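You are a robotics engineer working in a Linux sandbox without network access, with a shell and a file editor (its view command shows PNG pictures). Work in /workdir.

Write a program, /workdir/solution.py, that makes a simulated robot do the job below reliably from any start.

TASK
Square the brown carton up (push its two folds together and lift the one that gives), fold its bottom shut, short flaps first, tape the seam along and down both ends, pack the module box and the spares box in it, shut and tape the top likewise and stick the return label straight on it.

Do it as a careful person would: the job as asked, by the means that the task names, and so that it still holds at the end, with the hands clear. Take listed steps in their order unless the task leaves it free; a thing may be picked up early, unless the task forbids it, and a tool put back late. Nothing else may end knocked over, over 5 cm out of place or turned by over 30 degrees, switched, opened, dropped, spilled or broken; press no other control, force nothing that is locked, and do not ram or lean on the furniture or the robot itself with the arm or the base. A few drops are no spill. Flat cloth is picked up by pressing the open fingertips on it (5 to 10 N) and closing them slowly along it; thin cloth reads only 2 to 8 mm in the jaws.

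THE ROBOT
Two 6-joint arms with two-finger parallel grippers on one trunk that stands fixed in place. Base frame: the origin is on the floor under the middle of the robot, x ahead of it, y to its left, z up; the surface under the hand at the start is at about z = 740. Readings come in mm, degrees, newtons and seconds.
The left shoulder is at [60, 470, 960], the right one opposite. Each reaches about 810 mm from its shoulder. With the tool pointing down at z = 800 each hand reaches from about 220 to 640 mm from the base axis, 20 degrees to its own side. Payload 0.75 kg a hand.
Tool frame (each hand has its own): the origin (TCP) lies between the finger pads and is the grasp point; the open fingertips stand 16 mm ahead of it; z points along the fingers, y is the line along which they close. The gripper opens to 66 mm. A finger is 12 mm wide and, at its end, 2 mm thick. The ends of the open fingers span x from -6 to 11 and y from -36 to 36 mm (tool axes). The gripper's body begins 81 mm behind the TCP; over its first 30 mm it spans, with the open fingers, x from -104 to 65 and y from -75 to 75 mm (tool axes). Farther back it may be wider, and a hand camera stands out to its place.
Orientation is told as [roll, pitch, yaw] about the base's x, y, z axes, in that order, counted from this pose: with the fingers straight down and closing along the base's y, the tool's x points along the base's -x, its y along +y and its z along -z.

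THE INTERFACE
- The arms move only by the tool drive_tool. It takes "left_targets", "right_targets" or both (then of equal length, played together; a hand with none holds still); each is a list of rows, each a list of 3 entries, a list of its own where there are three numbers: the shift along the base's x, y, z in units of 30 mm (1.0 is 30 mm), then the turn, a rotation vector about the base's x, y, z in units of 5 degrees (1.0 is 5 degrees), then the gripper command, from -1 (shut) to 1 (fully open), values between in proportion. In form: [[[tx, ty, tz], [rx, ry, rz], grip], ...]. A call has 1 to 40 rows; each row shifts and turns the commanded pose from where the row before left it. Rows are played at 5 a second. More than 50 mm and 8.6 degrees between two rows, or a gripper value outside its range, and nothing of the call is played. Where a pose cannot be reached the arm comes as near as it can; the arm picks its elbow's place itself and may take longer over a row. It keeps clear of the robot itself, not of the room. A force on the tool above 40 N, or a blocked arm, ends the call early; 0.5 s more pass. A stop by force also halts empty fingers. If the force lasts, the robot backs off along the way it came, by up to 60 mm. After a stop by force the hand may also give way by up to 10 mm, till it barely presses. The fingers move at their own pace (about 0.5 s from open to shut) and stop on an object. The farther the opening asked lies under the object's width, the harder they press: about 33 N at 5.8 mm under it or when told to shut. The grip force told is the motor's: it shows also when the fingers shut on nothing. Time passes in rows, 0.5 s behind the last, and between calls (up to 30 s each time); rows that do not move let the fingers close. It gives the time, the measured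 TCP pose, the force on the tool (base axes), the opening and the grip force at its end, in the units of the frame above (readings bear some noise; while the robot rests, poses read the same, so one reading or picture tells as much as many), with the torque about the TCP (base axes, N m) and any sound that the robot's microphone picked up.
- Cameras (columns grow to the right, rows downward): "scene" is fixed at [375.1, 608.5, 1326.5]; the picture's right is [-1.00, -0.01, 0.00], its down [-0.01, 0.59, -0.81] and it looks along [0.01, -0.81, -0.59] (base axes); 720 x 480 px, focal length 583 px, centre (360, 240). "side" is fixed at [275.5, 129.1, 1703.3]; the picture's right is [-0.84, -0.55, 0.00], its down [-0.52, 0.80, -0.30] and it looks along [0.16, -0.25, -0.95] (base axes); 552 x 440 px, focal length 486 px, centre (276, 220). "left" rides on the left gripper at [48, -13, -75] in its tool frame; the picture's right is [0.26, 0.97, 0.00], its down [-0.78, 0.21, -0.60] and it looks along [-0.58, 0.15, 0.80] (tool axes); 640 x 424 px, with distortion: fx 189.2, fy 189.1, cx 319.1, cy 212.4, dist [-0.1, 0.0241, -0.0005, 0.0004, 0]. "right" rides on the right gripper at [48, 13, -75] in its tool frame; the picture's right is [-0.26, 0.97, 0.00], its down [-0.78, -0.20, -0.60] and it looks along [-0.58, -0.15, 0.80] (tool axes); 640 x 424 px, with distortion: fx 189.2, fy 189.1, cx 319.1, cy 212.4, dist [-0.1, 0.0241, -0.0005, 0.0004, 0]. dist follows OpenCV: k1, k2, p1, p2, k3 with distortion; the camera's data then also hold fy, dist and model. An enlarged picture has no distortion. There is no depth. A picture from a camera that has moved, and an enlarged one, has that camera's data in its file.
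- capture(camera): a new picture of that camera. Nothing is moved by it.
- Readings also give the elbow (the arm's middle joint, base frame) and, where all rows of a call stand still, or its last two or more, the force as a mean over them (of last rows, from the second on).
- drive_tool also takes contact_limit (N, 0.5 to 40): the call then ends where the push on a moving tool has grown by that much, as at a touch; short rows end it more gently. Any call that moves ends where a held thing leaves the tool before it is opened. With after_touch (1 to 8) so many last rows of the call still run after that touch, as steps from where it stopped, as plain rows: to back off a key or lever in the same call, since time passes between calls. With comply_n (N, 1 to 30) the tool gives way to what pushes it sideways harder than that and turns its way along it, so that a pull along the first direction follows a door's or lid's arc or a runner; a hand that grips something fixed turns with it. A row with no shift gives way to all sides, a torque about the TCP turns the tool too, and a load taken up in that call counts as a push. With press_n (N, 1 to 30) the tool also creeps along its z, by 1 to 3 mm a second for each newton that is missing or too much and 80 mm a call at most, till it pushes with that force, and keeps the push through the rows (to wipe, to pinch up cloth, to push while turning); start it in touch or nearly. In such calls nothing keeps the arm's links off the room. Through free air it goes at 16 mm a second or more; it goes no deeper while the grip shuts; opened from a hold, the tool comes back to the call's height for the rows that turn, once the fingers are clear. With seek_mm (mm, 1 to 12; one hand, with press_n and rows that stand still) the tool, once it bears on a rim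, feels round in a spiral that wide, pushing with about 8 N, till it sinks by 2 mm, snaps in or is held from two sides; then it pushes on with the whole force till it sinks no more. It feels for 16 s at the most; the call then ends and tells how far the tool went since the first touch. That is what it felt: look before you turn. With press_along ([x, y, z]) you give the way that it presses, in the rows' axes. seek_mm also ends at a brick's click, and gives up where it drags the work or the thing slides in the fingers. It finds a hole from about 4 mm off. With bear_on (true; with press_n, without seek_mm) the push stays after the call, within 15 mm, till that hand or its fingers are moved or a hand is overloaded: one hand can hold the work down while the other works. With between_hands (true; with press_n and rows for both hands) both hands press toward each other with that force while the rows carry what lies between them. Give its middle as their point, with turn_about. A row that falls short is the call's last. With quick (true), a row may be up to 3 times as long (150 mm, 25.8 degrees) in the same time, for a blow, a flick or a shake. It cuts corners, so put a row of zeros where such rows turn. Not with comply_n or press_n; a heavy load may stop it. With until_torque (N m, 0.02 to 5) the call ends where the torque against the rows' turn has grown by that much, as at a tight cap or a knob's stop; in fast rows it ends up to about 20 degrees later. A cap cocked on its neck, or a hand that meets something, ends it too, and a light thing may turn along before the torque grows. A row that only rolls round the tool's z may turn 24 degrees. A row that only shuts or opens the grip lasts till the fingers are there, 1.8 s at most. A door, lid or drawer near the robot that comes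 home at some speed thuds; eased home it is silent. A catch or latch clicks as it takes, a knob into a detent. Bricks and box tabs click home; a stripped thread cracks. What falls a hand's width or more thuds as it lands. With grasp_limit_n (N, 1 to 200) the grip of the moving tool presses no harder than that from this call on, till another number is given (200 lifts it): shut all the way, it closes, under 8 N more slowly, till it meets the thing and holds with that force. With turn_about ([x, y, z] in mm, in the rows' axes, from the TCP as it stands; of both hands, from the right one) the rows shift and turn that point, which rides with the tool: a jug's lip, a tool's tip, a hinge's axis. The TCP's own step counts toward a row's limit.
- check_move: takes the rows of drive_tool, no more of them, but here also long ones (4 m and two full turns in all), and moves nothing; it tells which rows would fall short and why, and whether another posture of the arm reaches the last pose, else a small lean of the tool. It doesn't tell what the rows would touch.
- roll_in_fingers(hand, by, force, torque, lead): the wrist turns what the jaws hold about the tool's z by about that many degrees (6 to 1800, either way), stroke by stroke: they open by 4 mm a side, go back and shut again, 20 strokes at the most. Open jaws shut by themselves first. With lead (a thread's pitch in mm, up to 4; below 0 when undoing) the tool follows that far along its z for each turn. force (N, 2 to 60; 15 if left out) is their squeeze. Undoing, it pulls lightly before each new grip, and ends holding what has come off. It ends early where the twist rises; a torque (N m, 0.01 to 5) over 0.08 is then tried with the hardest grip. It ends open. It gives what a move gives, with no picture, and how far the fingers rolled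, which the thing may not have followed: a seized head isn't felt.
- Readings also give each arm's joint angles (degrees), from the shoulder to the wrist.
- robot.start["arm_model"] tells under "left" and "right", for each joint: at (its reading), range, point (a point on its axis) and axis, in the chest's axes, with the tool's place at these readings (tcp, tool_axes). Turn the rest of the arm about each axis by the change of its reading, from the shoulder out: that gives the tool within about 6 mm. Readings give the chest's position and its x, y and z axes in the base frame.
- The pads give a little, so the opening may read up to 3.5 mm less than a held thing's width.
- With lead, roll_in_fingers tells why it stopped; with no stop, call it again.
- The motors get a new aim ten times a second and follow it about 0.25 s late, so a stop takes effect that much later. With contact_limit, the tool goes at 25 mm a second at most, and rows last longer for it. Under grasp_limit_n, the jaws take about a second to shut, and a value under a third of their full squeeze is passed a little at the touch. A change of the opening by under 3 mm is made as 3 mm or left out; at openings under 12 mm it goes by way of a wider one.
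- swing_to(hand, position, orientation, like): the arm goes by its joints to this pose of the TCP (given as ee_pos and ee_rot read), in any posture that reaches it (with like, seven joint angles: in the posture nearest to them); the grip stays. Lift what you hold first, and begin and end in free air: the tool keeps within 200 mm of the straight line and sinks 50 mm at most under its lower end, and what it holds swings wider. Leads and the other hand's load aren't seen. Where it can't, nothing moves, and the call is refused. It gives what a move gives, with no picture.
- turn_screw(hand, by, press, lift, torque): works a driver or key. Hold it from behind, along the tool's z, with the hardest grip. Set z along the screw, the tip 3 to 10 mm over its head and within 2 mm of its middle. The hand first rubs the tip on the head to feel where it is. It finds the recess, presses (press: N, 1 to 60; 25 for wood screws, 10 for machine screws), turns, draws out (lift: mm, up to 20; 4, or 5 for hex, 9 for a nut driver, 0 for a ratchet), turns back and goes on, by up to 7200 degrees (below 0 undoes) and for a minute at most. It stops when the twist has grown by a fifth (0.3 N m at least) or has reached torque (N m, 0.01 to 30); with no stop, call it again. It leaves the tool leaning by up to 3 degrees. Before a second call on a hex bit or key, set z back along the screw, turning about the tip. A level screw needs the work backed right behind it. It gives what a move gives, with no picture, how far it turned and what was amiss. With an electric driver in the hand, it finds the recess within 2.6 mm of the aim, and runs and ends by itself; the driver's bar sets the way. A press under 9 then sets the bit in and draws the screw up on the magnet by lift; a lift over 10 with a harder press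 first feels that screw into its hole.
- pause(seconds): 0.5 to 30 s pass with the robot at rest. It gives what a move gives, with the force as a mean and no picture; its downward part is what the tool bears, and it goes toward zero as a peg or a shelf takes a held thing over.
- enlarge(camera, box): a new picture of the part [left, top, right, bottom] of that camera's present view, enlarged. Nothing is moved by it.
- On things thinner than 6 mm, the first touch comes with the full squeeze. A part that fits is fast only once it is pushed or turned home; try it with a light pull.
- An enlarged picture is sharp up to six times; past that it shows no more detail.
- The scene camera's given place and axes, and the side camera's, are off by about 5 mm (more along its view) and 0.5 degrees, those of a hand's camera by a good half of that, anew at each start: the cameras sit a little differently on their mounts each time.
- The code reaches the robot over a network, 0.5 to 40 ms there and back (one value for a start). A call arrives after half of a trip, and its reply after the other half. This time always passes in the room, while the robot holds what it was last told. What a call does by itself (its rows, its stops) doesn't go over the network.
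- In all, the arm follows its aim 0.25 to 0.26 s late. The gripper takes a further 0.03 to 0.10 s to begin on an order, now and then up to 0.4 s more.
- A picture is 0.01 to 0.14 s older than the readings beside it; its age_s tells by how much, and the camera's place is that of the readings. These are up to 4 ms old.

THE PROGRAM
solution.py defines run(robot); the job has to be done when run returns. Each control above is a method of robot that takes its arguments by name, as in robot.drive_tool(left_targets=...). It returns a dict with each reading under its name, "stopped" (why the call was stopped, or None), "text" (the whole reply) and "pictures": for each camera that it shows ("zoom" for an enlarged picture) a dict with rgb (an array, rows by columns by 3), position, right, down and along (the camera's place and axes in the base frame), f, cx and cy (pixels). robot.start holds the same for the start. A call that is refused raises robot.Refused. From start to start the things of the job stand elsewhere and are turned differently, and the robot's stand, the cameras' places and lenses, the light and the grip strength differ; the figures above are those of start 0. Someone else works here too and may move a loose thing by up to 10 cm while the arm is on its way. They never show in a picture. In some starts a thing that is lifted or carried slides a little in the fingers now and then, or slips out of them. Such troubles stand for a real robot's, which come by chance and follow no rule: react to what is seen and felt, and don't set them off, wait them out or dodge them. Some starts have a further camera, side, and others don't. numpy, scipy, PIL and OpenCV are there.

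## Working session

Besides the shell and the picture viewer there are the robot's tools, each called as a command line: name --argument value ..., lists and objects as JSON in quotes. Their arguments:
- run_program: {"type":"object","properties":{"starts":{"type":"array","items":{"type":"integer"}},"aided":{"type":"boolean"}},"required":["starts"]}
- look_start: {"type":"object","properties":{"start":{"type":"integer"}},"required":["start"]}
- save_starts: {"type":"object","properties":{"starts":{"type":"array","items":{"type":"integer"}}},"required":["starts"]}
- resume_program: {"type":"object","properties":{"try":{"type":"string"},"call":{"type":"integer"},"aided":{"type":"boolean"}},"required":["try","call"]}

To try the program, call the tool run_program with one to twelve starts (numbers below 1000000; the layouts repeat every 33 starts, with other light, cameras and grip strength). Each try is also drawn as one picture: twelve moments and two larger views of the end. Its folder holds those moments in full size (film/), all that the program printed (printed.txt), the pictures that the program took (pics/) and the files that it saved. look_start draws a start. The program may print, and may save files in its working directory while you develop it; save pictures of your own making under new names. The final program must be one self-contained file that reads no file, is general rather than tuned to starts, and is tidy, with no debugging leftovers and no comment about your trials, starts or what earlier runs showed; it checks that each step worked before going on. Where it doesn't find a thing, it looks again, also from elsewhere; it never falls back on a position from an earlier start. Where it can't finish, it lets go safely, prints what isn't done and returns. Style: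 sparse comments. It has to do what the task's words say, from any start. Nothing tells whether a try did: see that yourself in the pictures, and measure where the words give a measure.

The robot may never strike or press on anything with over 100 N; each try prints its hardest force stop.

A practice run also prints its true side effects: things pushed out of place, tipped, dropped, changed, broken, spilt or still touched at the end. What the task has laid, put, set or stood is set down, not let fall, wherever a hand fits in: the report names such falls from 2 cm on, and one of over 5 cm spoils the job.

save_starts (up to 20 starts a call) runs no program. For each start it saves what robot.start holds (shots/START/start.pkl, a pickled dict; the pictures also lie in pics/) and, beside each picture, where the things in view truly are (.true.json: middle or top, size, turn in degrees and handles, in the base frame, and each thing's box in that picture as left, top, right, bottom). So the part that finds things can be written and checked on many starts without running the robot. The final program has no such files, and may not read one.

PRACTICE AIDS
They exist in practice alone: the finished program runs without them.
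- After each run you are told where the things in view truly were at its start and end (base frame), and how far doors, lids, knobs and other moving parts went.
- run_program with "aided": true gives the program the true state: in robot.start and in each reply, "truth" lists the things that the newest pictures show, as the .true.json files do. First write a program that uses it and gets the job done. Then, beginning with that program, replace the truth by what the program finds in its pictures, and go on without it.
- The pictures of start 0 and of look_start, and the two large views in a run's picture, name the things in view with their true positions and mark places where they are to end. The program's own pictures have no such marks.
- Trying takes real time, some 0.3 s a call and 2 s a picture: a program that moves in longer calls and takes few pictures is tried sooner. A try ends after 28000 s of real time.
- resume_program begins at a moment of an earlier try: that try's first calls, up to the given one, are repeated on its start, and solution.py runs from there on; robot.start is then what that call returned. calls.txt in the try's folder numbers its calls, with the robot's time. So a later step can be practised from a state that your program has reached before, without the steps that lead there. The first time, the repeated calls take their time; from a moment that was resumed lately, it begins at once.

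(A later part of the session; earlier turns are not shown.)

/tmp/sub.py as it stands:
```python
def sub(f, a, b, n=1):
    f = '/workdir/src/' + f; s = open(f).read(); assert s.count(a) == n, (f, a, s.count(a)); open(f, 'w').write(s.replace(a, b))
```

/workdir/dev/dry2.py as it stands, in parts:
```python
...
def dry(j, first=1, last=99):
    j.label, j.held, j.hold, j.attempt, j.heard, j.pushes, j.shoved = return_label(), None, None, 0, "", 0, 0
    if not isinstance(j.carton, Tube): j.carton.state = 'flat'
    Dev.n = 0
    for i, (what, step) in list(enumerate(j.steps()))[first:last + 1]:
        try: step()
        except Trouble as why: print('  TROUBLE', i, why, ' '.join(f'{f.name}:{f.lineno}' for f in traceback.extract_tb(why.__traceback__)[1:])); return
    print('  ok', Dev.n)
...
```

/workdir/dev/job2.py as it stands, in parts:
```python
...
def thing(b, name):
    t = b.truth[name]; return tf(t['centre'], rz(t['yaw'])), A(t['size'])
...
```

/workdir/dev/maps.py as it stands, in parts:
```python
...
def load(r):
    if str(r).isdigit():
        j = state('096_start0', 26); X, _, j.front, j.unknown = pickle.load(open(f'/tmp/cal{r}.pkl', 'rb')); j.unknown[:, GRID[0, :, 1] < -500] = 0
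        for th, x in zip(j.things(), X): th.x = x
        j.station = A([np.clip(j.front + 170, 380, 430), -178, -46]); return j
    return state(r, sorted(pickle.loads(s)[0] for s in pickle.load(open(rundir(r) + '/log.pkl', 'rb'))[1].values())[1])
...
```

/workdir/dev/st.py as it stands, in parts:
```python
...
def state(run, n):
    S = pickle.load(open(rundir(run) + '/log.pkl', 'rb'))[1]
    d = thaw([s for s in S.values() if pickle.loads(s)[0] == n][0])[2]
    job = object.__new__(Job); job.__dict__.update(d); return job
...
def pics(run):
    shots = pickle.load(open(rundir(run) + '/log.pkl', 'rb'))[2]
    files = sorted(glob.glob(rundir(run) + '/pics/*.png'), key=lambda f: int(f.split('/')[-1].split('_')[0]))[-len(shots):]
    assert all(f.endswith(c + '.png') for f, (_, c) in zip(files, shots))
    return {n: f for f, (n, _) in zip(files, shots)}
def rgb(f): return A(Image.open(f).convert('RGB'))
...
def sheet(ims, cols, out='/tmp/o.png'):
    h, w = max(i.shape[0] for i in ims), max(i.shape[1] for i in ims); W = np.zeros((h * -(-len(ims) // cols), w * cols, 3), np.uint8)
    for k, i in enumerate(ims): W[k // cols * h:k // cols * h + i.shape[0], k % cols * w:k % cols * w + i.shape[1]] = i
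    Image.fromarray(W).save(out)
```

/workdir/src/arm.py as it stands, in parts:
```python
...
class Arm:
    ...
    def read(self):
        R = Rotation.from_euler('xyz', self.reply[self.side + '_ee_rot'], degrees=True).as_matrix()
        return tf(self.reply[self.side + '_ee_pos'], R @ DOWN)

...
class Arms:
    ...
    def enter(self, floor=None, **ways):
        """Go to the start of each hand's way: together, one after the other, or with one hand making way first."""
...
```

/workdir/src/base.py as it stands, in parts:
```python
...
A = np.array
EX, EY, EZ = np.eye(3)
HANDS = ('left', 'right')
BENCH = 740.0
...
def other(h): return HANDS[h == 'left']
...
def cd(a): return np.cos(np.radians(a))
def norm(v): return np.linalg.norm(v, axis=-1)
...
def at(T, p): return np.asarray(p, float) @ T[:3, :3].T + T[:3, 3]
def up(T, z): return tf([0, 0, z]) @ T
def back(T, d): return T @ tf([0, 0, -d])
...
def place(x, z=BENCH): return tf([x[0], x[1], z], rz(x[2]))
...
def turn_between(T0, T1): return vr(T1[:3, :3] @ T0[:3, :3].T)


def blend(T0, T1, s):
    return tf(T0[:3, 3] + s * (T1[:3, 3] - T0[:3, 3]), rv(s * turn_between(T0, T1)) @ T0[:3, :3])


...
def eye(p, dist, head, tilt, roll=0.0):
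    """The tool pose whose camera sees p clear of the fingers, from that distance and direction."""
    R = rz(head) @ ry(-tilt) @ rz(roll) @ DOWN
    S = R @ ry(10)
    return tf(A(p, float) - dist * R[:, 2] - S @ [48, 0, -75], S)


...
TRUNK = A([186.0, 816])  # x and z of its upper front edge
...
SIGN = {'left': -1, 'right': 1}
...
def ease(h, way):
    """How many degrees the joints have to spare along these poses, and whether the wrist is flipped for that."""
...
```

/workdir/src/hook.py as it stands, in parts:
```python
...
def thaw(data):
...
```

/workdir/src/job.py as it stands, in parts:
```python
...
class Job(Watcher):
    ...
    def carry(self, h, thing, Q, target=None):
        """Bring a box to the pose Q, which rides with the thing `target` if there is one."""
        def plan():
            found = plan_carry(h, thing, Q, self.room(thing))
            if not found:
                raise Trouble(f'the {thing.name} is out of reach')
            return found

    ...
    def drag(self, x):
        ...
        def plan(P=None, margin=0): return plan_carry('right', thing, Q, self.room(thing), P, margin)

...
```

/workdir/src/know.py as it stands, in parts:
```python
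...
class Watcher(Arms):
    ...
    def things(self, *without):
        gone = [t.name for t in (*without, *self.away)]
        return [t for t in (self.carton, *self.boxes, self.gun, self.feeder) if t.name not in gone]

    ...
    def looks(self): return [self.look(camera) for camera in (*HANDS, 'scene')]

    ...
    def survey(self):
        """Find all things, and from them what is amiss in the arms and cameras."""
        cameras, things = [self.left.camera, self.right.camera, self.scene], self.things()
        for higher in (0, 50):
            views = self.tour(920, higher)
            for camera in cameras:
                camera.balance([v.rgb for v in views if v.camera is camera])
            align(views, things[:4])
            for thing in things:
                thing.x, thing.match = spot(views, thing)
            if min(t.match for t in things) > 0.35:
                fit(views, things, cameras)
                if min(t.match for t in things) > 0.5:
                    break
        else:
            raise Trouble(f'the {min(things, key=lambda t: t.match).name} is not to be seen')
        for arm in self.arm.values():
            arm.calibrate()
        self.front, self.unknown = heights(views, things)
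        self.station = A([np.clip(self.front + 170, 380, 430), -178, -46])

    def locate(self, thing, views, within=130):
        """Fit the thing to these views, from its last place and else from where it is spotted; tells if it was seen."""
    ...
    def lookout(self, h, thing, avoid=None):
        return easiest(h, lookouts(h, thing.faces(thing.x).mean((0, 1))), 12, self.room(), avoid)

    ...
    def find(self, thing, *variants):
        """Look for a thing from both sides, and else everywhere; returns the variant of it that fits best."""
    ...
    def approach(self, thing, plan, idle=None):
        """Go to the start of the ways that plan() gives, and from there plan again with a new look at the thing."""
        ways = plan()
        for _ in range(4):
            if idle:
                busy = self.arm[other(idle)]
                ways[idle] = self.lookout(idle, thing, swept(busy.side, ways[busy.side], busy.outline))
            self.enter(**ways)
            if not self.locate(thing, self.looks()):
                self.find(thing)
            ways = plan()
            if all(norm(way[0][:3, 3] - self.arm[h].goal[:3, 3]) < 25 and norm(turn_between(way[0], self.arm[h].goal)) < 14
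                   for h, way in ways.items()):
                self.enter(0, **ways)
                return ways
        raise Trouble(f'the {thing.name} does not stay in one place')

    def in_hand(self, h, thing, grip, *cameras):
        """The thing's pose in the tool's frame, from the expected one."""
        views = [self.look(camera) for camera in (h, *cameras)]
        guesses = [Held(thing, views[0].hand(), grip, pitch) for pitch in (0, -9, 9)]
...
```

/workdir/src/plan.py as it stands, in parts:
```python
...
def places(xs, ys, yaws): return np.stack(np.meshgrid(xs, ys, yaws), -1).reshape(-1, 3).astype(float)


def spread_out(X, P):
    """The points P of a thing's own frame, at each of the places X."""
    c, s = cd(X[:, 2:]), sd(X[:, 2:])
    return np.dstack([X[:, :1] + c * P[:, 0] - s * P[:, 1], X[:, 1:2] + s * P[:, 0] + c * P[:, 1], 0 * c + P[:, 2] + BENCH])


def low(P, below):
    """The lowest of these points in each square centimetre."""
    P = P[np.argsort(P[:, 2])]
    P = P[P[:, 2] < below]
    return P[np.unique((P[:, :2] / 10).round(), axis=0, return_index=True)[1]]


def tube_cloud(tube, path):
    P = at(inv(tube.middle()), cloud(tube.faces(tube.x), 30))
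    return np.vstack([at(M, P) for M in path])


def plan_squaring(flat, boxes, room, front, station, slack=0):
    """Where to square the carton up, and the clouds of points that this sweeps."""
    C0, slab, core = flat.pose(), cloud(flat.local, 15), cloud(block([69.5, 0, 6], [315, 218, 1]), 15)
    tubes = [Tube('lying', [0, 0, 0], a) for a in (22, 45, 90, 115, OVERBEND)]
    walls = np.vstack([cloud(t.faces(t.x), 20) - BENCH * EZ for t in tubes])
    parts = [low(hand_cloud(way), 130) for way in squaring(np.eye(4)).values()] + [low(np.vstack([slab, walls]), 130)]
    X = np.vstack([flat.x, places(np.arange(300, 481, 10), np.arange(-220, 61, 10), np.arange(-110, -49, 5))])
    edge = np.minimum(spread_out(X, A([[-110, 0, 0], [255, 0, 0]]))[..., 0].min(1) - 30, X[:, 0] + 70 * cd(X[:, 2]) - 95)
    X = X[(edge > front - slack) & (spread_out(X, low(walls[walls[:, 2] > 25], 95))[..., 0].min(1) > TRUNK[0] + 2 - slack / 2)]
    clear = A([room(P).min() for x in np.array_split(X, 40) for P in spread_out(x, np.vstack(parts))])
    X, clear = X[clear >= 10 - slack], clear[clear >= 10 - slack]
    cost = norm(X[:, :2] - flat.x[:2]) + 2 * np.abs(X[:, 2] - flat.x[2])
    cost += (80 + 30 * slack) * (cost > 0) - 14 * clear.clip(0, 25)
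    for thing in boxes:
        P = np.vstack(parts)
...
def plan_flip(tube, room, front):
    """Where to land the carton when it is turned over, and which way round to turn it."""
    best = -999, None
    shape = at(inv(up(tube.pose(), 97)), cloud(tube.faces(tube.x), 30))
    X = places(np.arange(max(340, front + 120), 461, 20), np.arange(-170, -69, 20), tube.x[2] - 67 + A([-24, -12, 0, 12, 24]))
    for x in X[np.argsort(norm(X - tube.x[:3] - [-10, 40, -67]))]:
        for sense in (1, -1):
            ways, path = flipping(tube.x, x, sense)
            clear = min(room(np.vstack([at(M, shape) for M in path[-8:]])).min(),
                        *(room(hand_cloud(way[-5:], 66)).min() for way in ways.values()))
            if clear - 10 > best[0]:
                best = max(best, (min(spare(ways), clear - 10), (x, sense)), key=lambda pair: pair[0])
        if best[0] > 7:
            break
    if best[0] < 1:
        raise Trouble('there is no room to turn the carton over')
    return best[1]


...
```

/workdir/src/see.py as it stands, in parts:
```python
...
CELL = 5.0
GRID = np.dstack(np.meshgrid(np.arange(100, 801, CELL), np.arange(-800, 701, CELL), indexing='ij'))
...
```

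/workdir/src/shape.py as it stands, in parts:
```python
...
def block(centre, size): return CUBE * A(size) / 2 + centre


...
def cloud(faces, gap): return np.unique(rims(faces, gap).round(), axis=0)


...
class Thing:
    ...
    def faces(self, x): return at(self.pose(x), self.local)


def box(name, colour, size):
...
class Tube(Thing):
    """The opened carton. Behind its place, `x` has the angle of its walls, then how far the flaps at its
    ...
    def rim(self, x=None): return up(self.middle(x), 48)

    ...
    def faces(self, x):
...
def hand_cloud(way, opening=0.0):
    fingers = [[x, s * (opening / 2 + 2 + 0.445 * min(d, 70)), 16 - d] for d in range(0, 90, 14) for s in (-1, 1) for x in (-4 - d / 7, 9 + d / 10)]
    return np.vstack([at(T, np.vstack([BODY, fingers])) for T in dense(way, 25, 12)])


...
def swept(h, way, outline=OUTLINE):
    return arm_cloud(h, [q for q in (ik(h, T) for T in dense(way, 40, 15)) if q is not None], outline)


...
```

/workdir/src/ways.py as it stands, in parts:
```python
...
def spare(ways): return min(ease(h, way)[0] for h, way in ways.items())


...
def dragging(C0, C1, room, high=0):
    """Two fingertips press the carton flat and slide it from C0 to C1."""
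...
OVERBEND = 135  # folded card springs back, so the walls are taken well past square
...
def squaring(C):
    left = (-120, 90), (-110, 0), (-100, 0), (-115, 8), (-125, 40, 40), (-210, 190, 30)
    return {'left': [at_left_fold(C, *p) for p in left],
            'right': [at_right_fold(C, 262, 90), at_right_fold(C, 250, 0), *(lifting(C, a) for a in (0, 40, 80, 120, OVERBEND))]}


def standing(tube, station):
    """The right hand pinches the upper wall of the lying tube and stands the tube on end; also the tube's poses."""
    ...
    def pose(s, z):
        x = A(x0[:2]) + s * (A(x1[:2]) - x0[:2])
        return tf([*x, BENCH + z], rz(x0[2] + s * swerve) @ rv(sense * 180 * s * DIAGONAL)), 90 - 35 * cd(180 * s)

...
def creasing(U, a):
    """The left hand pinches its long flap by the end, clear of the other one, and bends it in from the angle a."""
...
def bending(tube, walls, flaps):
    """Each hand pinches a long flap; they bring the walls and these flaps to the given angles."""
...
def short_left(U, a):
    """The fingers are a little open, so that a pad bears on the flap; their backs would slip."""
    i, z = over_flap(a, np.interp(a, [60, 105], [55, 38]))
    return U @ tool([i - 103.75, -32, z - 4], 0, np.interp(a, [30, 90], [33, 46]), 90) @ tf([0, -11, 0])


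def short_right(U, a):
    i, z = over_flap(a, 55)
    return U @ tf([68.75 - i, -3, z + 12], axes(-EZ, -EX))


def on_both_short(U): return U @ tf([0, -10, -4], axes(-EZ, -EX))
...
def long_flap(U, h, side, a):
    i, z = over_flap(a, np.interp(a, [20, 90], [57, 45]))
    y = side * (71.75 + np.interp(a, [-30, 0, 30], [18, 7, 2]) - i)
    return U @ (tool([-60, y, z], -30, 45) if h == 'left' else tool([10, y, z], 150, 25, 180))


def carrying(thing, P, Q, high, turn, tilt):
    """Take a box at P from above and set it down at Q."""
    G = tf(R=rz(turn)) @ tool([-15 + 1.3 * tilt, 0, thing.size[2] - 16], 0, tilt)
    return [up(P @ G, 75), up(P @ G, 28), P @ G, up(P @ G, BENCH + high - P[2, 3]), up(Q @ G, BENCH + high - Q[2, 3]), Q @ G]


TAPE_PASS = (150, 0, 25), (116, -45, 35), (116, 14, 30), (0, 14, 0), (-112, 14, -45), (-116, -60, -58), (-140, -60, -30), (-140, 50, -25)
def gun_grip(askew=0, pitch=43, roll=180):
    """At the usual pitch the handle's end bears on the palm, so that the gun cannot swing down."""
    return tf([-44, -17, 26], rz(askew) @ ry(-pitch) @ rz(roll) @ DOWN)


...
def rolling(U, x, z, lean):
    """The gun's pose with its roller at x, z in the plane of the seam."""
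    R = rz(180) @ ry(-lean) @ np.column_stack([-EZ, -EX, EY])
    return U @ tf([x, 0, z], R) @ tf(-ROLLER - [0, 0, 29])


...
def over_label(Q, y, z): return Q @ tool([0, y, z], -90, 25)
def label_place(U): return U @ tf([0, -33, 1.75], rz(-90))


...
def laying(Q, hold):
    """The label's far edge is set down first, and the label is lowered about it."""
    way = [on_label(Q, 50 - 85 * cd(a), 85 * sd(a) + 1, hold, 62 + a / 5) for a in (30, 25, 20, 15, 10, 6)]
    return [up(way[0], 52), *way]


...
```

```bash
cd /workdir; W=190 ./L 115_start15 89 150 | head -40; cat dev/st.py | head -30
```

```text
[89] drag:1485 l [307 39 822] e[-1 -2 0] F[-4 5 1] | r [290 -179 825] e[0 0 2] F[-4 -5 1]
[92] SEE carton flat [321 -6 -100] m0.73 s55 err [2 -2 1] z740 a2 up1.00
[93] drag:1485 l [308 40 821] e[-1 -2 -1] F[1 -2 1] | r [289 -180 822] e[-1 -2 -1] F[5 5 -5]
[96] SEE carton flat [320 -7 -100] m0.79 s60 err [1 -4 1] z740 a2 up1.00
[97] drag:1485 l [307 39 821] e[0 -2 -1] F[-1 4 0] | r [289 -179 824] e[-1 0 1] F[-3 -2 1]
[100] SEE carton flat [321 -6 -100] m0.73 s54 err [2 -2 1] z740 a2 up1.00
[100] TROUBLE the carton does not stay in one place square_up:1515 make_room:1506 drag:1485 approach:1381
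[103] MARK let_go
[104] let_go:1926 l [308 39 870] e[0 0 -1] 1d F[1 -2 -7]
[105] let_go:1926 r [290 -181 874] e[1 -2 0] 1d F[1 0 -7]
[106] review:1356 l [254 41 940] e[-3 1 -4] F[4 -9 0] | r [242 -180 945] e[-1 0 1] F[5 7 1]
[109] SEE carton lying [321 -4 -101 3 0 0 0 0] m0.95 s116 err [2 -1 0 1 0 0 0 0] z740 a2 up1.00 of [91, 91, 116, 18, 3, 3]
[110] drag:1484 l [254 41 941] e[-3 2 -3] F[2 -4 -4] | r [241 -181 944] e[-1 0 0] F[4 4 0]
[111] drag:1485 l [311 43 821] e[0 -1 -1] F[-5 9 2] | r [286 -176 822] e[-3 0 -1] F[-5 -5 1]
[114] SEE carton flat [320 -7 -100] m0.78 s59 err [1 -3 1] z740 a2 up1.00
[115] drag:1485 l [308 41 821] e[0 0 -1] F[-5 8 2] | r [290 -180 823] e[0 0 0] F[-6 -5 1]
[118] SEE carton flat [321 -6 -100] m0.73 s57 err [2 -2 1] z740 a2 up1.00
[119] drag:1485 l [308 41 821] e[-1 -1 -1] F[1 -1 1] | r [288 -181 822] e[-2 -3 -1] F[6 7 -4]
[122] SEE carton flat [320 -7 -100] m0.79 s60 err [1 -4 1] z740 a2 up1.00
[123] drag:1485 l [308 40 821] e[0 0 -1] F[-1 4 -1] | r [290 -179 823] e[0 0 0] F[-5 -4 1]
[126] SEE carton flat [321 -6 -100] m0.73 s54 err [2 -2 1] z740 a2 up1.00
[126] TROUBLE the carton does not stay in one place square_up:1515 make_room:1506 drag:1485 approach:1381
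[129] MARK let_go
[130] let_go:1926 l [308 41 870] e[0 1 -1] 1d F[0 -2 -7]
[131] let_go:1926 r [291 -180 875] e[1 -1 2] F[0 1 -7]
[132] review:1356 l [254 41 943] e[-2 1 -1] F[5 -9 -1] | r [242 -181 945] e[0 -1 1] F[5 6 1]
[135] SEE carton lying [321 -4 -101 3 0 0 0 0] m0.96 s122 err [2 -1 0 1 0 0 0 0] z740 a2 up1.00 of [89, 89, 122, 17, 3, 2]
[136] drag:1484 l [254 41 944] e[-3 1 0] F[1 -3 -2] | r [242 -182 945] e[0 -2 1] F[2 4 -1]
[137] drag:1485 l [308 44 823] e[-2 0 1] F[-5 9 1] | r [289 -177 822] e[0 -1 -1] F[-5 -5 3]
[140] SEE carton flat [321 -6 -100] m0.78 s57 err [1 -3 1] z740 a2 up1.00
[141] drag:1485 l [309 41 823] e[0 0 1] F[-4 9 1] | r [290 -179 822] e[0 0 -1] F[-6 -5 1]
[144] SEE carton flat [321 -6 -100] m0.73 s56 err [2 -2 1] z740 a2 up1.00
[145] drag:1485 l [309 41 823] e[0 -1 1] F[-1 1 0] | r [289 -179 823] e[-1 -1 0] F[5 5 -4]
[148] SEE carton flat [320 -6 -100] m0.79 s57 err [1 -3 1] z740 a2 up1.00
[149] drag:1485 l [309 41 823] e[0 0 1] F[-1 2 2] | r [290 -179 824] e[0 0 1] F[-4 -3 1]
import glob, time, sys, json
from PIL import Image
for f in 'base view shape see arm ways plan know job hook'.split(): exec(open(f'/workdir/src/{f}.py').read())
np.set_printoptions(suppress=True, linewidth=220, precision=1)
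def rundir(run): return glob.glob(f'/workdir/runs/{run}*')[0]
def state(run, n):
    S = pickle.load(open(rundir(run) + '/log.pkl', 'rb'))[1]
    d = thaw([s for s in S.values() if pickle.loads(s)[0] == n][0])[2]
    job = object.__new__(Job); job.__dict__.update(d); return job
def sees(run): return thaw(open(rundir(run) + '/log.pkl', 'rb').read())[0]
def pics(run):
    shots = pickle.load(open(rundir(run) + '/log.pkl', 'rb'))[2]
    files = sorted(glob.glob(rundir(run) + '/pics/*.png'), key=lambda f: int(f.split('/')[-1].split('_')[0]))[-len(shots):]
    assert all(f.endswith(c + '.png') for f, (_, c) in zip(files, shots))
    return {n: f for f, (n, _) in zip(files, shots)}
def rgb(f): return A(Image.open(f).convert('RGB'))
def lit(run, views):
    P = pics(run)
    for v in views: v.rgb = rgb(P[v.n])
    return views
def sheet(ims, cols, out='/tmp/o.png'):
    h, w = max(i.shape[0] for i in ims), max(i.shape[1] for i in ims); W = np.zeros((h * -(-len(ims) // cols), w * cols, 3), np.uint8)
    for k, i in enumerate(ims): W[k // cols * h:k // cols * h + i.shape[0], k % cols * w:k % cols * w + i.shape[1]] = i
    Image.fromarray(W).save(out)
```

```bash
cd /workdir; cd src; PYTHONPATH=/tmp python3 - <<'E'
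from sub import sub
sub('know.py', '''        ways = plan()
        for _ in range(4):
            if idle:
                busy = self.arm[other(idle)]
                ways[idle] = self.lookout(idle, thing, swept(busy.side, ways[busy.side], busy.outline))
            self.enter(**ways)
            if not self.locate(thing, self.looks()):
                self.find(thing)
            ways = plan()
            if all(norm(way[0][:3, 3] - self.arm[h].goal[:3, 3]) < 25 and norm(turn_between(way[0], self.arm[h].goal)) < 14
                   for h, way in ways.items()):
                self.enter(0, **ways)
                return ways
''', '''        ways = plan()
        for i in range(4):
            x, taken = thing.x, dict(ways)
            if idle:
                busy = self.arm[other(idle)]
                taken[idle] = self.lookout(idle, thing, swept(busy.side, ways[busy.side], busy.outline))
            self.enter(**taken)
            if not self.locate(thing, self.looks()):
                self.find(thing)
            elif norm(thing.x[:3] - x[:3]) < 2 * i:
                thing.x = x
                return ways
            ways = plan()
            if all(norm(way[0][:3, 3] - self.arm[h].goal[:3, 3]) < 25 and norm(turn_between(way[0], self.arm[h].goal)) < 14
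                   for h, way in ways.items()):
                self.enter(0, **ways)
                return ways
''')
E
cd ..; cat > dev/t17.py <<'E'
exec(open('/workdir/dev/st.py').read())
job = state('115_start17', 26)
print([(t.name, t.x.round()) for t in job.things()], job.front, job.station)
room = job.room(job.carton, *job.boxes)
H = job.room().height if hasattr(job.room(), 'height') else None
print(vars(room).keys())
im = (np.clip(job.unknown / 250, 0, 1) * 200 + 55 * (job.unknown > 0)).astype(np.uint8)
im = np.dstack([im] * 3)
for t, c in zip(job.things(), [(200,120,0),(255,0,255),(0,255,0),(0,100,255),(255,255,0)]):
    P = cloud(t.faces(t.x), 4); ij = np.rint((P[:, :2] - GRID[0, 0]) / CELL).astype(int); im[ij[:, 0].clip(0, im.shape[0] - 1), ij[:, 1].clip(0, im.shape[1] - 1)] = c
im = cv2.resize(im[::-1, ::-1], None, fx=4, fy=4, interpolation=cv2.INTER_NEAREST)
print(GRID[0, 0], GRID[-1, -1], CELL)
P = pics('115_start17'); f = [f for f in P.values() if 'scene' in f][0]
sheet([im, rgb(f)], 1)
E
python3 dev/t17.py; sed -n '/^class Room/,$p' src/see.py
```

```text
[('carton', array([434.,  15., -86.])), ('module box', array([ 447.,  165., -178.])), ('spares box', array([ 478.,  277., -152.])), ('tape gun', array([ 431., -303.,   10.])), ('label feeder', array([582., 253., -87.]))] 245.0 [ 415. -178.  -46.]
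dict_keys(['reliefs', 'wide'])
[ 100. -800.] [800. 700.] 5.0
class Room:
    """How far points keep from what stands on the bench, up to 30 mm."""

    def __init__(self, unknown, things):
        relief = np.where(unknown > 0, unknown + BENCH, 0).astype(np.float32)
        for face in (face for t in things for face in t.faces(t.x)):
            cover = np.zeros_like(relief)
            cv2.fillConvexPoly(cover, ((face[:, :2] - GRID[0, 0]) / CELL * 16).astype(np.int32)[:, ::-1].copy(), face[:, 2].max(), shift=4)
            relief = np.maximum(relief, cover)
        self.reliefs = np.dstack([cv2.dilate(relief, cv2.getStructuringElement(cv2.MORPH_ELLIPSE, (n, n))) for n in range(1, 13, 2)])
        self.wide = cv2.dilate(relief, cv2.getStructuringElement(cv2.MORPH_ELLIPSE, (17, 17))).clip(
            np.where(GRID[..., 0] < TRUNK[0] + 10, TRUNK[1] - 10, BENCH + 35))

    def floor(self, P): return cells(self.wide, P) + 20

    def __call__(self, P):
        return np.maximum(P[..., 2:] - cells(self.reliefs, P), CELL * np.arange(6)).min(-1).clip(0, 30)
```

View /tmp/o.png

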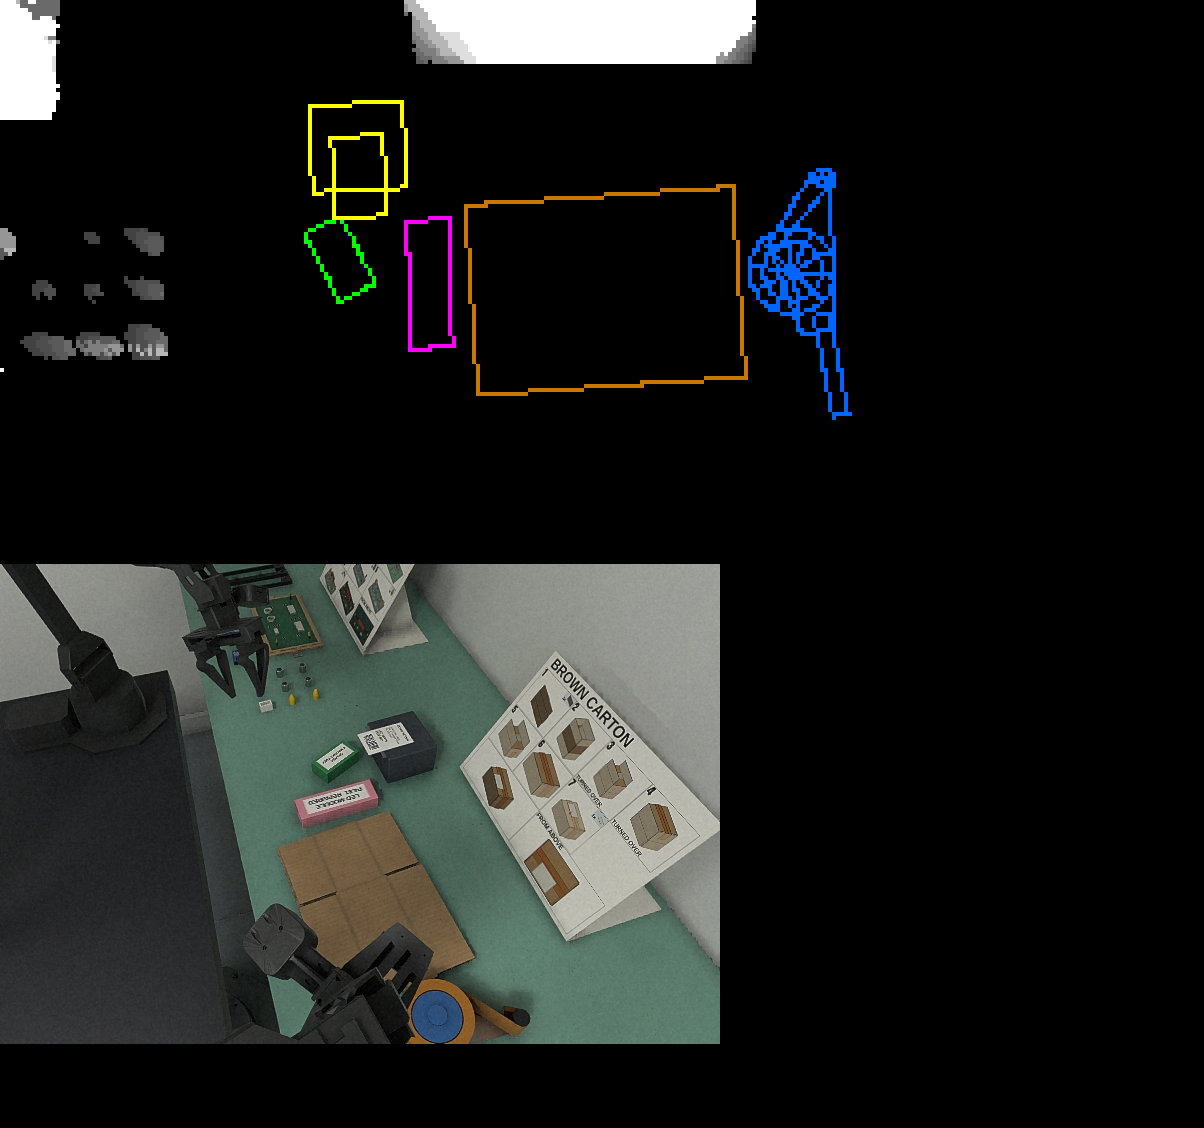

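```bash
cd /workdir; ls shots | tr '\n' ' '; cat dev/t_sq7.py; cat dev/dry2.py; ls /tmp/cal*.pkl; python3 - <<'E'
import json, glob
for n in range(33):
    fs = glob.glob(f'/workdir/shots/{n}/pics/*.true.json')
    T = {}
    for f in fs:
        d = json.load(open(f)); d = d if isinstance(d, list) else d.get('things', d)
        for t in d: T[t['name']] = t
    def s(k): 
        t = T.get(k); return '-' if not t else f"{t['centre'][0]:.0f},{t['centre'][1]:.0f},{t['yaw']:.0f}"
    print(n, 'gun', s('blue tape gun'), 'carton', s('brown carton'), 'label', s('return label'))
E
```

```text
0 1 10 11 12 13 14 15 16 17 18 19 2 20 21 22 23 24 25 26 27 28 29 3 30 31 32 33 34 35 36 37 38 39 4 5 6 7 8 9 exec(open('/workdir/dev/st.py').read())
import os
for r in map(int, sys.argv[1:]):
    if not os.path.exists(f'/tmp/cal{r}.pkl'): continue
    j = state('096_start0', 26); X, _, j.front, j.unknown = pickle.load(open(f'/tmp/cal{r}.pkl', 'rb')); j.unknown[:, GRID[0, :, 1] < -500] = 0
    for th, x in zip(j.things(), X): th.x = x
    j.station = A([np.clip(j.front + 170, 380, 430), -178, -46]); t0=time.time()
    for slack in (0, 2, 4, 6, 8):
        plan = plan_squaring(flat_carton(j.carton.x[:3]), j.boxes, j.room(j.carton, *j.boxes), j.front, j.station, slack)
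        if plan: break
    print(r, int(j.front), j.carton.x.round(), slack, plan and ('stay' if (plan[0]==j.carton.x).all() else plan[0]), int(time.time()-t0), flush=True)
# dry run of the steps from a saved state: reach, limits and plain errors only
exec(open('/workdir/dev/st.py').read())
Arms.call = lambda self, name, **k: (setattr(Dev, 'n', Dev.n + 1), name == 'swing_to' and print('  hop', k['hand'], A(k['position']).round()), dict(stopped=None, text='', heard='rip'))[2]
Arms.listen = lambda self: 'rip'
Arms.look = lambda self, h: type("V", (), dict(shows=lambda s, P: np.zeros((1, 1, 10))))()
Arm.joints = lambda self: self.q - self.offset
Arms.feel = lambda self, h: BENCH + 1.5
def width(self):
    names = [f.name for f in traceback.extract_stack()]
    if self.grip > -1: return 33 * (1 + self.grip)
    return 49 if 'carry' in names else 21 if 'grasp' in names or 'put_back' in names else 2.5
Arm.width = width
def loc(self, t, views, within=0): t.match, t.score = 1, 100; return True
Watcher.locate = loc; Watcher.likeliest = _likeliest
Watcher.in_hand = lambda self, h, t, g, *c: (setattr(t, "match", 1), g)[1]
say = lambda *a: None; keep = lambda j: None
def dry(j, first=1, last=99):
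    j.label, j.held, j.hold, j.attempt, j.heard, j.pushes, j.shoved = return_label(), None, None, 0, "", 0, 0
    if not isinstance(j.carton, Tube): j.carton.state = 'flat'
    Dev.n = 0
    for i, (what, step) in list(enumerate(j.steps()))[first:last + 1]:
        try: step()
        except Trouble as why: print('  TROUBLE', i, why, ' '.join(f'{f.name}:{f.lineno}' for f in traceback.extract_tb(why.__traceback__)[1:])); return
    print('  ok', Dev.n)
if __name__ == '__main__':
    for r in sys.argv[1:]:
        print(r); t0 = time.time()
        if r.isdigit():
            j = state('096_start0', 26); X, _, j.front, j.unknown = pickle.load(open(f'/tmp/cal{r}.pkl', 'rb')); j.unknown[:, GRID[0, :, 1] < -500] = 0
            for th, x in zip(j.things(), X): th.x = x
            j.station = A([np.clip(j.front + 170, 380, 430), -178, -46])
        else: j = state(r, sorted(pickle.loads(s)[0] for s in pickle.load(open(rundir(r) + '/log.pkl', 'rb'))[1].values())[1])
        dry(j)
/tmp/cal.pkl
/tmp/cal0.pkl
/tmp/cal11.pkl
/tmp/cal16.pkl
/tmp/cal19.pkl
/tmp/cal2.pkl
/tmp/cal24.pkl
/tmp/cal27.pkl
/tmp/cal3.pkl
/tmp/cal5.pkl
/tmp/cal8.pkl
0 gun - carton 447,-181,-125 label 484,142,-106
1 gun - carton 426,-99,-57 label 566,150,-96
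2 gun - carton 378,-168,-40 label 575,125,-97
3 gun - carton 384,-143,-80 label 470,93,-104
4 gun 501,-562,4 carton 301,-203,-77 label 508,25,-86
5 gun - carton - label 579,130,-62
6 gun - carton 412,-171,-133 label 462,28,-81
7 gun - carton - label 583,100,-90
8 gun - carton 463,-96,-76 label 637,142,-61
9 gun - carton - label 566,118,-102
10 gun - carton - label 633,100,-90
11 gun - carton 365,-53,-112 label 472,250,-82
12 gun - carton 480,-192,-111 label 546,42,-96
13 gun - carton 341,-153,-52 label 503,104,-78
14 gun - carton 497,-85,-97 label 472,193,-95
15 gun - carton 319,-3,-101 label 503,219,-114
16 gun 435,-404,6 carton 432,-74,-66 label 470,124,-86
17 gun - carton 433,13,-86 label 582,251,-87
18 gun - carton 281,-21,-75 label 413,285,-74
19 gun - carton - label 524,49,-85
20 gun - carton 402,-32,-115 label 487,223,-104
21 gun - carton 523,-113,-110 label 541,191,-102
22 gun - carton 388,-74,-103 label 488,211,-102
23 gun - carton 368,-159,-66 label 550,26,-123
24 gun 432,-463,-3 carton 337,-168,-77 label 446,153,-93
25 gun - carton 320,15,-103 label 462,329,-106
26 gun - carton 537,-128,-123 label 589,100,-88
27 gun - carton 441,-144,-88 label 486,153,-98
28 gun - carton 359,-160,-90 label 446,105,-68
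29 gun - carton 380,-180,-90 label 483,50,-90
30 gun - carton 378,-121,-83 label 562,155,-88
31 gun - carton 486,-153,-113 label 610,60,-78
32 gun 469,-479,15 carton 508,-159,-87 label 525,88,-96
```

```bash
cd /workdir; cat > dev/t_guns.py <<'E'
exec(open('/workdir/dev/st.py').read())
import os
seen = {}
for d in sorted(glob.glob('/workdir/runs/*')):
    n = int(d.split('start')[1]) % 33
    try:
        S = pickle.load(open(d + '/log.pkl', 'rb'))[1]
        for s in S.values():
            k, i, dd = thaw(s)
            if i == 1 and 'front' in dd and hasattr(dd['gun'], 'x'): seen[n] = (os.path.basename(d), k, dd['gun'].x.round(), dd['carton'].x[:3].round(), dd['feeder'].x.round(), dd['front']); break
    except Exception as e: pass
for n in sorted(seen): print(n, *seen[n])
E
python3 dev/t_guns.py
```

```text
0 102_start0 26 [ 444. -524.   11.] [ 450. -181. -125.] [ 489.  142. -106.] 250.0
1 102_start1 26 [ 498. -462.    0.] [423. -97. -56.] [562. 154. -96.] 290.0
2 101_start2 26 [ 491. -486.   22.] [ 372. -172.  -40.] [569. 123. -97.] 240.0
3 102_start3 26 [ 439. -498.    6.] [ 385. -143.  -79.] [ 471.   94. -103.] 200.0
4 109_start4 26 [ 504. -558.    4.] [ 302. -202.  -76.] [508.  29. -86.] 195.0
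7 108_start7 26 [ 503. -503.    5.] [ 516. -152. -106.] [581. 100. -90.] 290.0
9 109_start9 26 [ 470. -471.  -10.] [501. -88. -97.] [ 568.  117. -102.] 245.0
10 108_start10 26 [ 548. -501.    5.] [ 523. -130.  -90.] [627. 101. -90.] 340.0
12 109_start12 26 [ 522. -516.   21.] [ 484. -192. -110.] [552.  44. -95.] 300.0
13 109_start13 26 [ 379. -478.   -1.] [ 338. -159.  -52.] [503.  97. -79.] 195.0
14 115_start14 26 [ 425. -412.    3.] [492. -83. -97.] [467. 197. -95.] 240.0
15 115_start15 26 [ 382. -365.    6.] [ 322.   -6. -101.] [ 508.  218. -114.] 195.0
16 102_start16 26 [ 433. -403.    6.] [429. -75. -65.] [467. 124. -86.] 195.0
17 115_start17 26 [ 431. -303.   10.] [434.  15. -86.] [582. 253. -87.] 245.0
18 115_start18 26 [ 468. -350.    3.] [282. -23. -75.] [416. 284. -74.] 195.0
20 115_start20 26 [ 494. -402.    1.] [ 402.  -36. -116.] [ 489.  220. -105.] 200.0
21 115_start21 26 [ 453. -412.   -8.] [ 521. -112. -109.] [ 539.  194. -102.] 245.0
28 086_start28 26 [ 512. -563.    6.] [ 357. -160.  -90.] [445. 107. -68.] 195.0
```

```bash
cd /workdir; cat > dev/t_station.py <<'E'
exec(open('/workdir/dev/st.py').read())
def eases(st):
    out = {}
    for state in ('inverted', 'upright'):
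        tube = Tube(state, st, 90); U = tube.rim(); k = state[0]
        out[k + 'sl'] = ease('left', [up(short_left(U, -15), 70), short_left(U, -15), short_left(U, 105)])[0]
        out[k + 'sr'] = ease('right', [up(short_right(U, -12), 50), short_right(U, -12), on_both_short(U)])[0]
        out[k + 'cr'] = ease('left', creasing(U, 0 if k == 'i' else -27))[0]
        for h in HANDS:
            on = lambda a: long_flap(U, h, -SIGN[h], a); a = 40 if h == 'left' else 0 if k == 'i' else -27
            out[k + 'l' + h[0]] = ease(h, [back(on(a - 15), 65), on(a - 15), on(90)])[0]
        out[k + 'tp'] = ease('right', [rolling(U, *p) @ gun_grip() for p in TAPE_PASS])[0]
    out['bend'] = spare(bending(tube, 90, -60))
    out['lab'] = max(ease('left', laying(label_place(U), (a, r)))[0] for a in (0, 10, -10) for r in (90, -90))
    Q = label_place(U); out['pat'] = ease('right', [over_label(Q, 40, 60), over_label(Q, -44, 0), over_label(Q, -44, 90)])[0]
    b = box('module box', 'pink', (160, 52, 30)); Q = up(tube.pose(), 7)
    out['pack'] = max(ease('right', carrying(b, Q, Q, 205, turn, tilt)[4:])[0] for turn in (0, 180) for tilt in (0, 10, 20))
    return out
first = True
for x in (380, 415, 430):
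  for y in (-178, -135, -95):
    for yaw in (-54, -46, -38):
        e = eases(A([x, y, yaw], float))
        if first: print(' ' * 14, *(f'{k:>4}' for k in e)); first = False
        print(f'{x} {y:4} {yaw}  ', *(f'{v:4.0f}' for v in e.values()))
E
python3 dev/t_station.py
```

```text
                isl  isr  icr  ill  ilr  itp  usl  usr  ucr  ull  ulr  utp bend  lab  pat pack
380 -178 -54     30   39    9   31   39   31   24   41   24   26   39   24   13   22   41   38
380 -178 -46     27   38   28   33   40   30   21   41   21   28   40   24   19   20   41   37
380 -178 -38     10   36   25   35   40   29   17   41   17   24   40   22   26   19   41   38
380 -135 -54     36   36   10   38   39   23   23   41   29   32   39   18   11   27   41   33
380 -135 -46     30   35   28   40   40   31   16   41   27   28   39   25   22   26   41   33
380 -135 -38     21   34   32   33   40   31   19   41   18   14   40   24   28   26   41   33
380  -95 -54     28   33   13   41   40    9   13   36   31   37   39    6   23   32   41   29
380  -95 -46     25   32   27   40   40   25   14   36   30   27   39   19   18   32   40   29
380  -95 -38     15   30   34   27   40   32   20   36   18   10   39   26   26   31   39   28
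415 -178 -54     28   36   20   27   40   31   22   41   19   21   39   25   13   18   41   34
415 -178 -46     21   34   21   30   40   31   19   41   20   24   40   24   17   18   41   34
415 -178 -38    -99   33   23   31   40   30   14   41   16   25   40   22   24   17   41   34
415 -135 -54     36   33   27   34   40   23   21   37   28   28   39   17   13   25   41   29
415 -135 -46     33   31   20   37   40   32   25   37   26   30   39   27   21   25   40   29
415 -135 -38     27   29   31   38   40   31   16   37   22   22   39   25   28   24   39   30
415  -95 -54     27   29   12   39   40    9   11   32   30   33   39    6   17   31   37   25
415  -95 -46     34   26   19   41   40   25   14   32   30   35   39   19   21   30   36   24
415  -95 -38     22   21   33   34   40   32   17   32   27   18   39   27   28   30   35   25
430 -178 -54     26   34   18   24   40   31   21   40   16   19   39   26   11   17   41   32
430 -178 -46     17   32   18   28   40   31   18   40   19   22   39   24   14   17   41   32
430 -178 -38    -99   31   23   29   40   29   13   39   15   24   40   22   22   16   40   33
430 -135 -54     34   31   26   32   40   23   22   35   26   26   39   17    9   24   39   28
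430 -135 -46     32   29   17   35   40   32   26   35   25   29   39   27   19   24   38   27
430 -135 -38     28   26   30   37   40   29   19   34   22   26   39   25   26   23   36   28
430  -95 -54     28   26   12   38   40    9   11   30   30   31   39    5    9   30   35   23
430  -95 -46     35   21   16   40   40   25   19   30   30   34   38   19   23   29   34   22
430  -95 -38     25   10   32   37   40   28   10   29   27   22   38   24   29   29   32   23
```

```bash
cd /workdir; cd src; PYTHONPATH=/tmp python3 - <<'E'
from sub import sub
sub('know.py', "self.station = A([np.clip(self.front + 170, 380, 430), -178, -46])", "self.station = plan_station(self.room(self.carton, *self.boxes), self.front)")
sub('plan.py', '''def plan_squaring(''', '''def plan_station(room, front):
    """Where the carton is to stand while it is shut and packed."""
    X = places([np.clip(front + 170, 380, 430)], np.arange(-178, -85, 8), [-46])
    clear = room(spread_out(X, cloud(block([0, 0, 10], [207, 147, 1]), 10))).min(1)
    return X[clear.clip(0, 25).argmax()]


def plan_squaring(''')
sub('plan.py', "np.arange(-220, 61, 10), np.arange(-110, -49, 5))])", "np.arange(-220, 161, 10), np.arange(-110, -49, 5))])")
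sub('plan.py', "np.arange(-170, -69, 20), tube.x[2] - 67", "tube.x[1] + np.arange(10, 111, 20), tube.x[2] - 67")
E
cd ..; python3 - <<'E'
s = open('dev/dry2.py').read()
s = s.replace("            j.station = A([np.clip(j.front + 170, 380, 430), -178, -46])\n", "")
s = s.replace("        dry(j)", "        j.away = []; j.station = plan_station(j.room(j.carton, *j.boxes), j.front); print('  station', j.station); dry(j)")
s = s.replace("say = lambda *a: None;", "_drag = Job.drag\ndef drag(self, x): print('  drag', x); _drag(self, x)\nJob.drag = drag\n_carry = Job.carry\ndef carry(self, h, thing, Q, target=None): print('  carry', h, thing.name, Q[:2, 3].round()); _carry(self, h, thing, Q, target)\nJob.carry = carry\nsay = lambda *a: None;")
open('dev/dry2.py', 'w').write(s)
E
nproc; for r in 115_start17 115_start18 115_start15 115_start14; do (python3 dev/dry2.py $r | grep -v hop > /tmp/d_$r.txt &) ; done; sleep 100; cat /tmp/d_115*.txt
```

```text
2
115_start14
  station [ 410. -178.  -46.]
  carry left module box [405. 330.]
  drag [ 400. -100.  -90.]
  carry left module box [285. -30.]
  carry right module box [ 410. -178.]
  carry left spares box [285. -30.]
  carry right spares box [ 410. -178.]
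  ok 380
115_start15
  station [ 380. -146.  -46.]
  carry left module box [405. 300.]
  carry left spares box [285. 330.]
  drag [310.   0. -90.]
  carry left module box [255.  15.]
  carry right module box [ 380. -146.]
  carry left spares box [240. -15.]
  carry right spares box [ 380. -146.]
  ok 400
115_start17
  station [415. -90. -46.]
  TROUBLE 1 there is no room to square the carton up square_up:124 make_room:116
115_start18
  station [ 380. -178.  -46.]
  drag [310. -80. -90.]
  carry left module box [285.  15.]
  carry right module box [ 380. -178.]
  carry left spares box [300.   0.]
  carry right spares box [ 380. -178.]
  ok 366
```

```bash
cd /workdir; cat > dev/t17.py <<'E'
exec(open('/workdir/dev/st.py').read())
job = state('115_start17', 26)
room = job.room(job.carton, *job.boxes); front = job.front; station = plan_station(room, front); flat = job.carton; slack = 4
C0, slab, core = flat.pose(), cloud(flat.local, 15), cloud(block([69.5, 0, 6], [315, 218, 1]), 15)
tubes = [Tube('lying', [0, 0, 0], a) for a in (22, 45, 90, 115, OVERBEND)]
walls = np.vstack([cloud(t.faces(t.x), 20) - BENCH * EZ for t in tubes])
parts = [low(hand_cloud(way), 130) for way in squaring(np.eye(4)).values()] + [low(np.vstack([slab, walls]), 130)]
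X = np.vstack([flat.x, places(np.arange(300, 521, 20), np.arange(0, 201, 20), np.arange(-130, -39, 10))])
edge = np.minimum(spread_out(X, A([[-110, 0, 0], [255, 0, 0]]))[..., 0].min(1) - 30, X[:, 0] + 70 * cd(X[:, 2]) - 95)
X = X[(edge > front - slack) & (spread_out(X, low(walls[walls[:, 2] > 25], 95))[..., 0].min(1) > TRUNK[0] + 2 - slack / 2)]
clear = A([room(P).min() for x in np.array_split(X, 40) for P in spread_out(x, np.vstack(parts))])
X = X[clear >= 6]; clear = clear[clear >= 6]; print(len(X))
rows = []
for x, c in zip(X, clear):
    C, tube = place(x), Tube('lying', x, 80)
    s = {h: ease(h, w)[0] for h, w in squaring(C).items()}
    if min(s.values()) < -5: continue
    way, path = standing(tube, station); carried = tube_cloud(tube, path)
    ways = dragging(C0, C, room)
    stages = [blend(C0, C, t) for t in np.linspace(0, 1, 9)]; touching = room(at(C0, core)) == 0
    print(x, int(c), 'sq', *(int(v) for v in s.values()), 'stand', int(ease('right', way)[0]), int(room(carried).min()), int(room(hand_cloud(way, 66)).min()), 'drag', *((int(ease(h, w)[0]), int(room(hand_cloud(w)).min())) for h, w in ways.items()), (room(A([at(T, core) for T in stages])) == 0)[:, ~touching].any())
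E
python3 dev/t17.py | head -70
```

```text
138
[340.   0. -80.] 10 sq 26 34 stand -99 30 30 drag (27, 30) (34, 30) False
[340.  20. -90.] 8 sq 33 30 stand -99 30 30 drag (27, 30) (34, 30) False
[340.  20. -80.] 8 sq 26 34 stand -99 30 30 drag (27, 30) (34, 30) False
[ 360.   20. -100.] 8 sq 31 25 stand -99 30 30 drag (27, 30) (34, 30) False
[360.  20. -90.] 8 sq 34 31 stand -99 30 30 drag (27, 30) (34, 30) False
[ 380.   20. -110.] 15 sq 25 12 stand -99 30 30 drag (27, 30) (34, 30) False
[380.  20. -90.] 8 sq 33 32 stand -99 30 30 drag (27, 30) (33, 30) False
[400.  20. -90.] 8 sq 31 32 stand -99 30 30 drag (27, 30) (33, 30) False
[340.  40. -90.] 15 sq 33 30 stand -99 30 30 drag (27, 30) (34, 30) False
[340.  40. -80.] 8 sq 27 34 stand -99 30 30 drag (27, 30) (33, 30) False
[ 360.   40. -100.] 25 sq 32 24 stand -99 30 30 drag (27, 30) (34, 30) False
[360.  40. -90.] 10 sq 34 31 stand -99 30 30 drag (27, 30) (34, 30) False
[ 380.   40. -110.] 7 sq 26 9 stand -99 30 30 drag (27, 30) (34, 30) False
[ 380.   40. -100.] 15 sq 30 26 stand -99 30 30 drag (27, 30) (34, 30) False
[380.  40. -90.] 8 sq 34 32 stand -99 30 30 drag (27, 30) (34, 30) False
[ 400.   40. -100.] 15 sq 29 27 stand -99 30 30 drag (27, 30) (34, 30) False
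[400.  40. -90.] 8 sq 32 32 stand -99 30 30 drag (27, 30) (33, 30) False
[420.  40. -60.] 6 sq 4 13 stand -99 30 30 drag (27, 30) (27, 30) False
[440.  40. -60.] 6 sq 11 9 stand -99 30 30 drag (27, 30) (25, 30) False
[460.  40. -60.] 10 sq 15 3 stand -99 30 30 drag (27, 30) (23, 30) False
[340.  60. -90.] 30 sq 34 30 stand -99 30 30 drag (27, 30) (34, 30) False
[340.  60. -80.] 15 sq 27 33 stand -99 30 30 drag (27, 30) (33, 30) False
[ 360.   60. -100.] 23 sq 33 23 stand -99 30 30 drag (27, 30) (34, 30) False
[360.  60. -90.] 30 sq 35 31 stand -99 30 30 drag (27, 30) (34, 30) False
[ 380.   60. -100.] 9 sq 31 25 stand -99 30 30 drag (27, 30) (34, 30) False
[380.  60. -90.] 25 sq 34 31 stand -99 30 30 drag (27, 30) (34, 30) False
[ 400.   60. -100.] 9 sq 29 26 stand -99 30 30 drag (27, 30) (34, 30) False
[400.  60. -90.] 10 sq 33 29 stand -99 30 30 drag (27, 30) (33, 30) False
[400.  60. -60.] 6 sq -3 15 stand -99 30 30 drag (27, 30) (27, 30) False
[420.  60. -60.] 6 sq 7 11 stand -99 30 30 drag (27, 30) (25, 30) False
[440.  60. -60.] 10 sq 14 7 stand -99 30 30 drag (27, 30) (23, 30) False
[460.  60. -60.] 20 sq 17 0 stand -99 20 30 drag (27, 30) (20, 30) False
[340.  80. -90.] 30 sq 34 29 stand -99 30 30 drag (27, 30) (34, 30) False
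[340.  80. -80.] 15 sq 28 30 stand -99 30 30 drag (27, 30) (33, 30) False
[ 360.   80. -100.] 20 sq 33 21 stand -99 30 30 drag (27, 30) (34, 30) False
[360.  80. -90.] 30 sq 35 30 stand -99 30 30 drag (27, 30) (34, 30) False
[ 380.   80. -100.] 9 sq 32 24 stand -99 30 30 drag (27, 30) (34, 30) False
[380.  80. -90.] 30 sq 35 28 stand -99 30 30 drag (27, 30) (33, 30) False
[400.  80. -90.] 10 sq 34 26 stand -99 30 30 drag (27, 30) (31, 30) False
[400.  80. -60.] 6 sq 2 13 stand -99 30 30 drag (27, 30) (25, 30) False
[420.  80. -60.] 10 sq 10 9 stand -99 30 30 drag (27, 30) (23, 30) False
[440.  80. -60.] 20 sq 16 1 stand -99 30 30 drag (27, 30) (21, 30) False
[340. 100. -90.] 30 sq 34 29 stand -99 30 30 drag (27, 30) (34, 30) False
[340. 100. -80.] 25 sq 28 27 stand -99 30 30 drag (27, 30) (32, 30) False
[ 360.  100. -100.] 20 sq 34 20 stand -99 30 30 drag (27, 30) (34, 30) False
[360. 100. -90.] 30 sq 35 27 stand -99 30 30 drag (27, 30) (32, 30) False
[380. 100. -90.] 30 sq 36 25 stand -99 30 30 drag (27, 30) (31, 30) False
[400. 100. -90.] 10 sq 34 22 stand -99 20 30 drag (27, 30) (29, 30) False
[400. 100. -60.] 20 sq 7 9 stand -99 30 30 drag (27, 30) (23, 30) False
[420. 100. -60.] 25 sq 13 0 stand -99 30 30 drag (27, 30) (21, 30) False
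[440. 100. -70.] 10 sq 30 5 stand -99 5 30 drag (27, 30) (24, 30) False
[340. 120. -90.] 30 sq 34 25 stand -99 30 30 drag (27, 30) (32, 30) False
[340. 120. -80.] 28 sq 29 24 stand -99 30 30 drag (27, 30) (29, 30) False
[ 360.  120. -100.] 20 sq 34 19 stand -99 30 30 drag (27, 30) (32, 30) False
[360. 120. -90.] 30 sq 35 23 stand -99 30 30 drag (27, 30) (30, 30) False
[360. 120. -80.] 20 sq 31 21 stand -99 30 30 drag (27, 30) (28, 30) False
[380. 120. -90.] 30 sq 36 21 stand -99 30 30 drag (27, 30) (28, 30) False
[380. 120. -80.] 10 sq 32 18 stand -99 30 30 drag (27, 30) (26, 30) False
[400. 120. -90.] 10 sq 35 18 stand -99 10 30 drag (27, 30) (27, 30) False
[400. 120. -70.] 10 sq 27 10 stand -99 30 30 drag (27, 30) (25, 30) False
[420. 120. -70.] 15 sq 29 3 stand -99 20 30 drag (27, 30) (24, 30) False
[340. 140. -90.] 30 sq 34 22 stand -99 30 30 drag (26, 30) (29, 30) False
[340. 140. -80.] 30 sq 28 19 stand -99 30 30 drag (26, 30) (27, 30) False
[ 360.  140. -100.] 25 sq 35 19 stand -99 30 30 drag (27, 30) (29, 30) False
[360. 140. -90.] 30 sq 35 19 stand -99 30 30 drag (27, 30) (28, 30) False
[360. 140. -80.] 28 sq 31 17 stand -99 30 30 drag (27, 30) (25, 30) False
[380. 140. -90.] 30 sq 36 16 stand -99 25 30 drag (27, 30) (26, 30) False
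[380. 140. -80.] 25 sq 33 13 stand -99 30 30 drag (27, 30) (25, 30) False
[380. 140. -70.] 25 sq 26 8 stand -99 30 30 drag (27, 30) (24, 30) False
```

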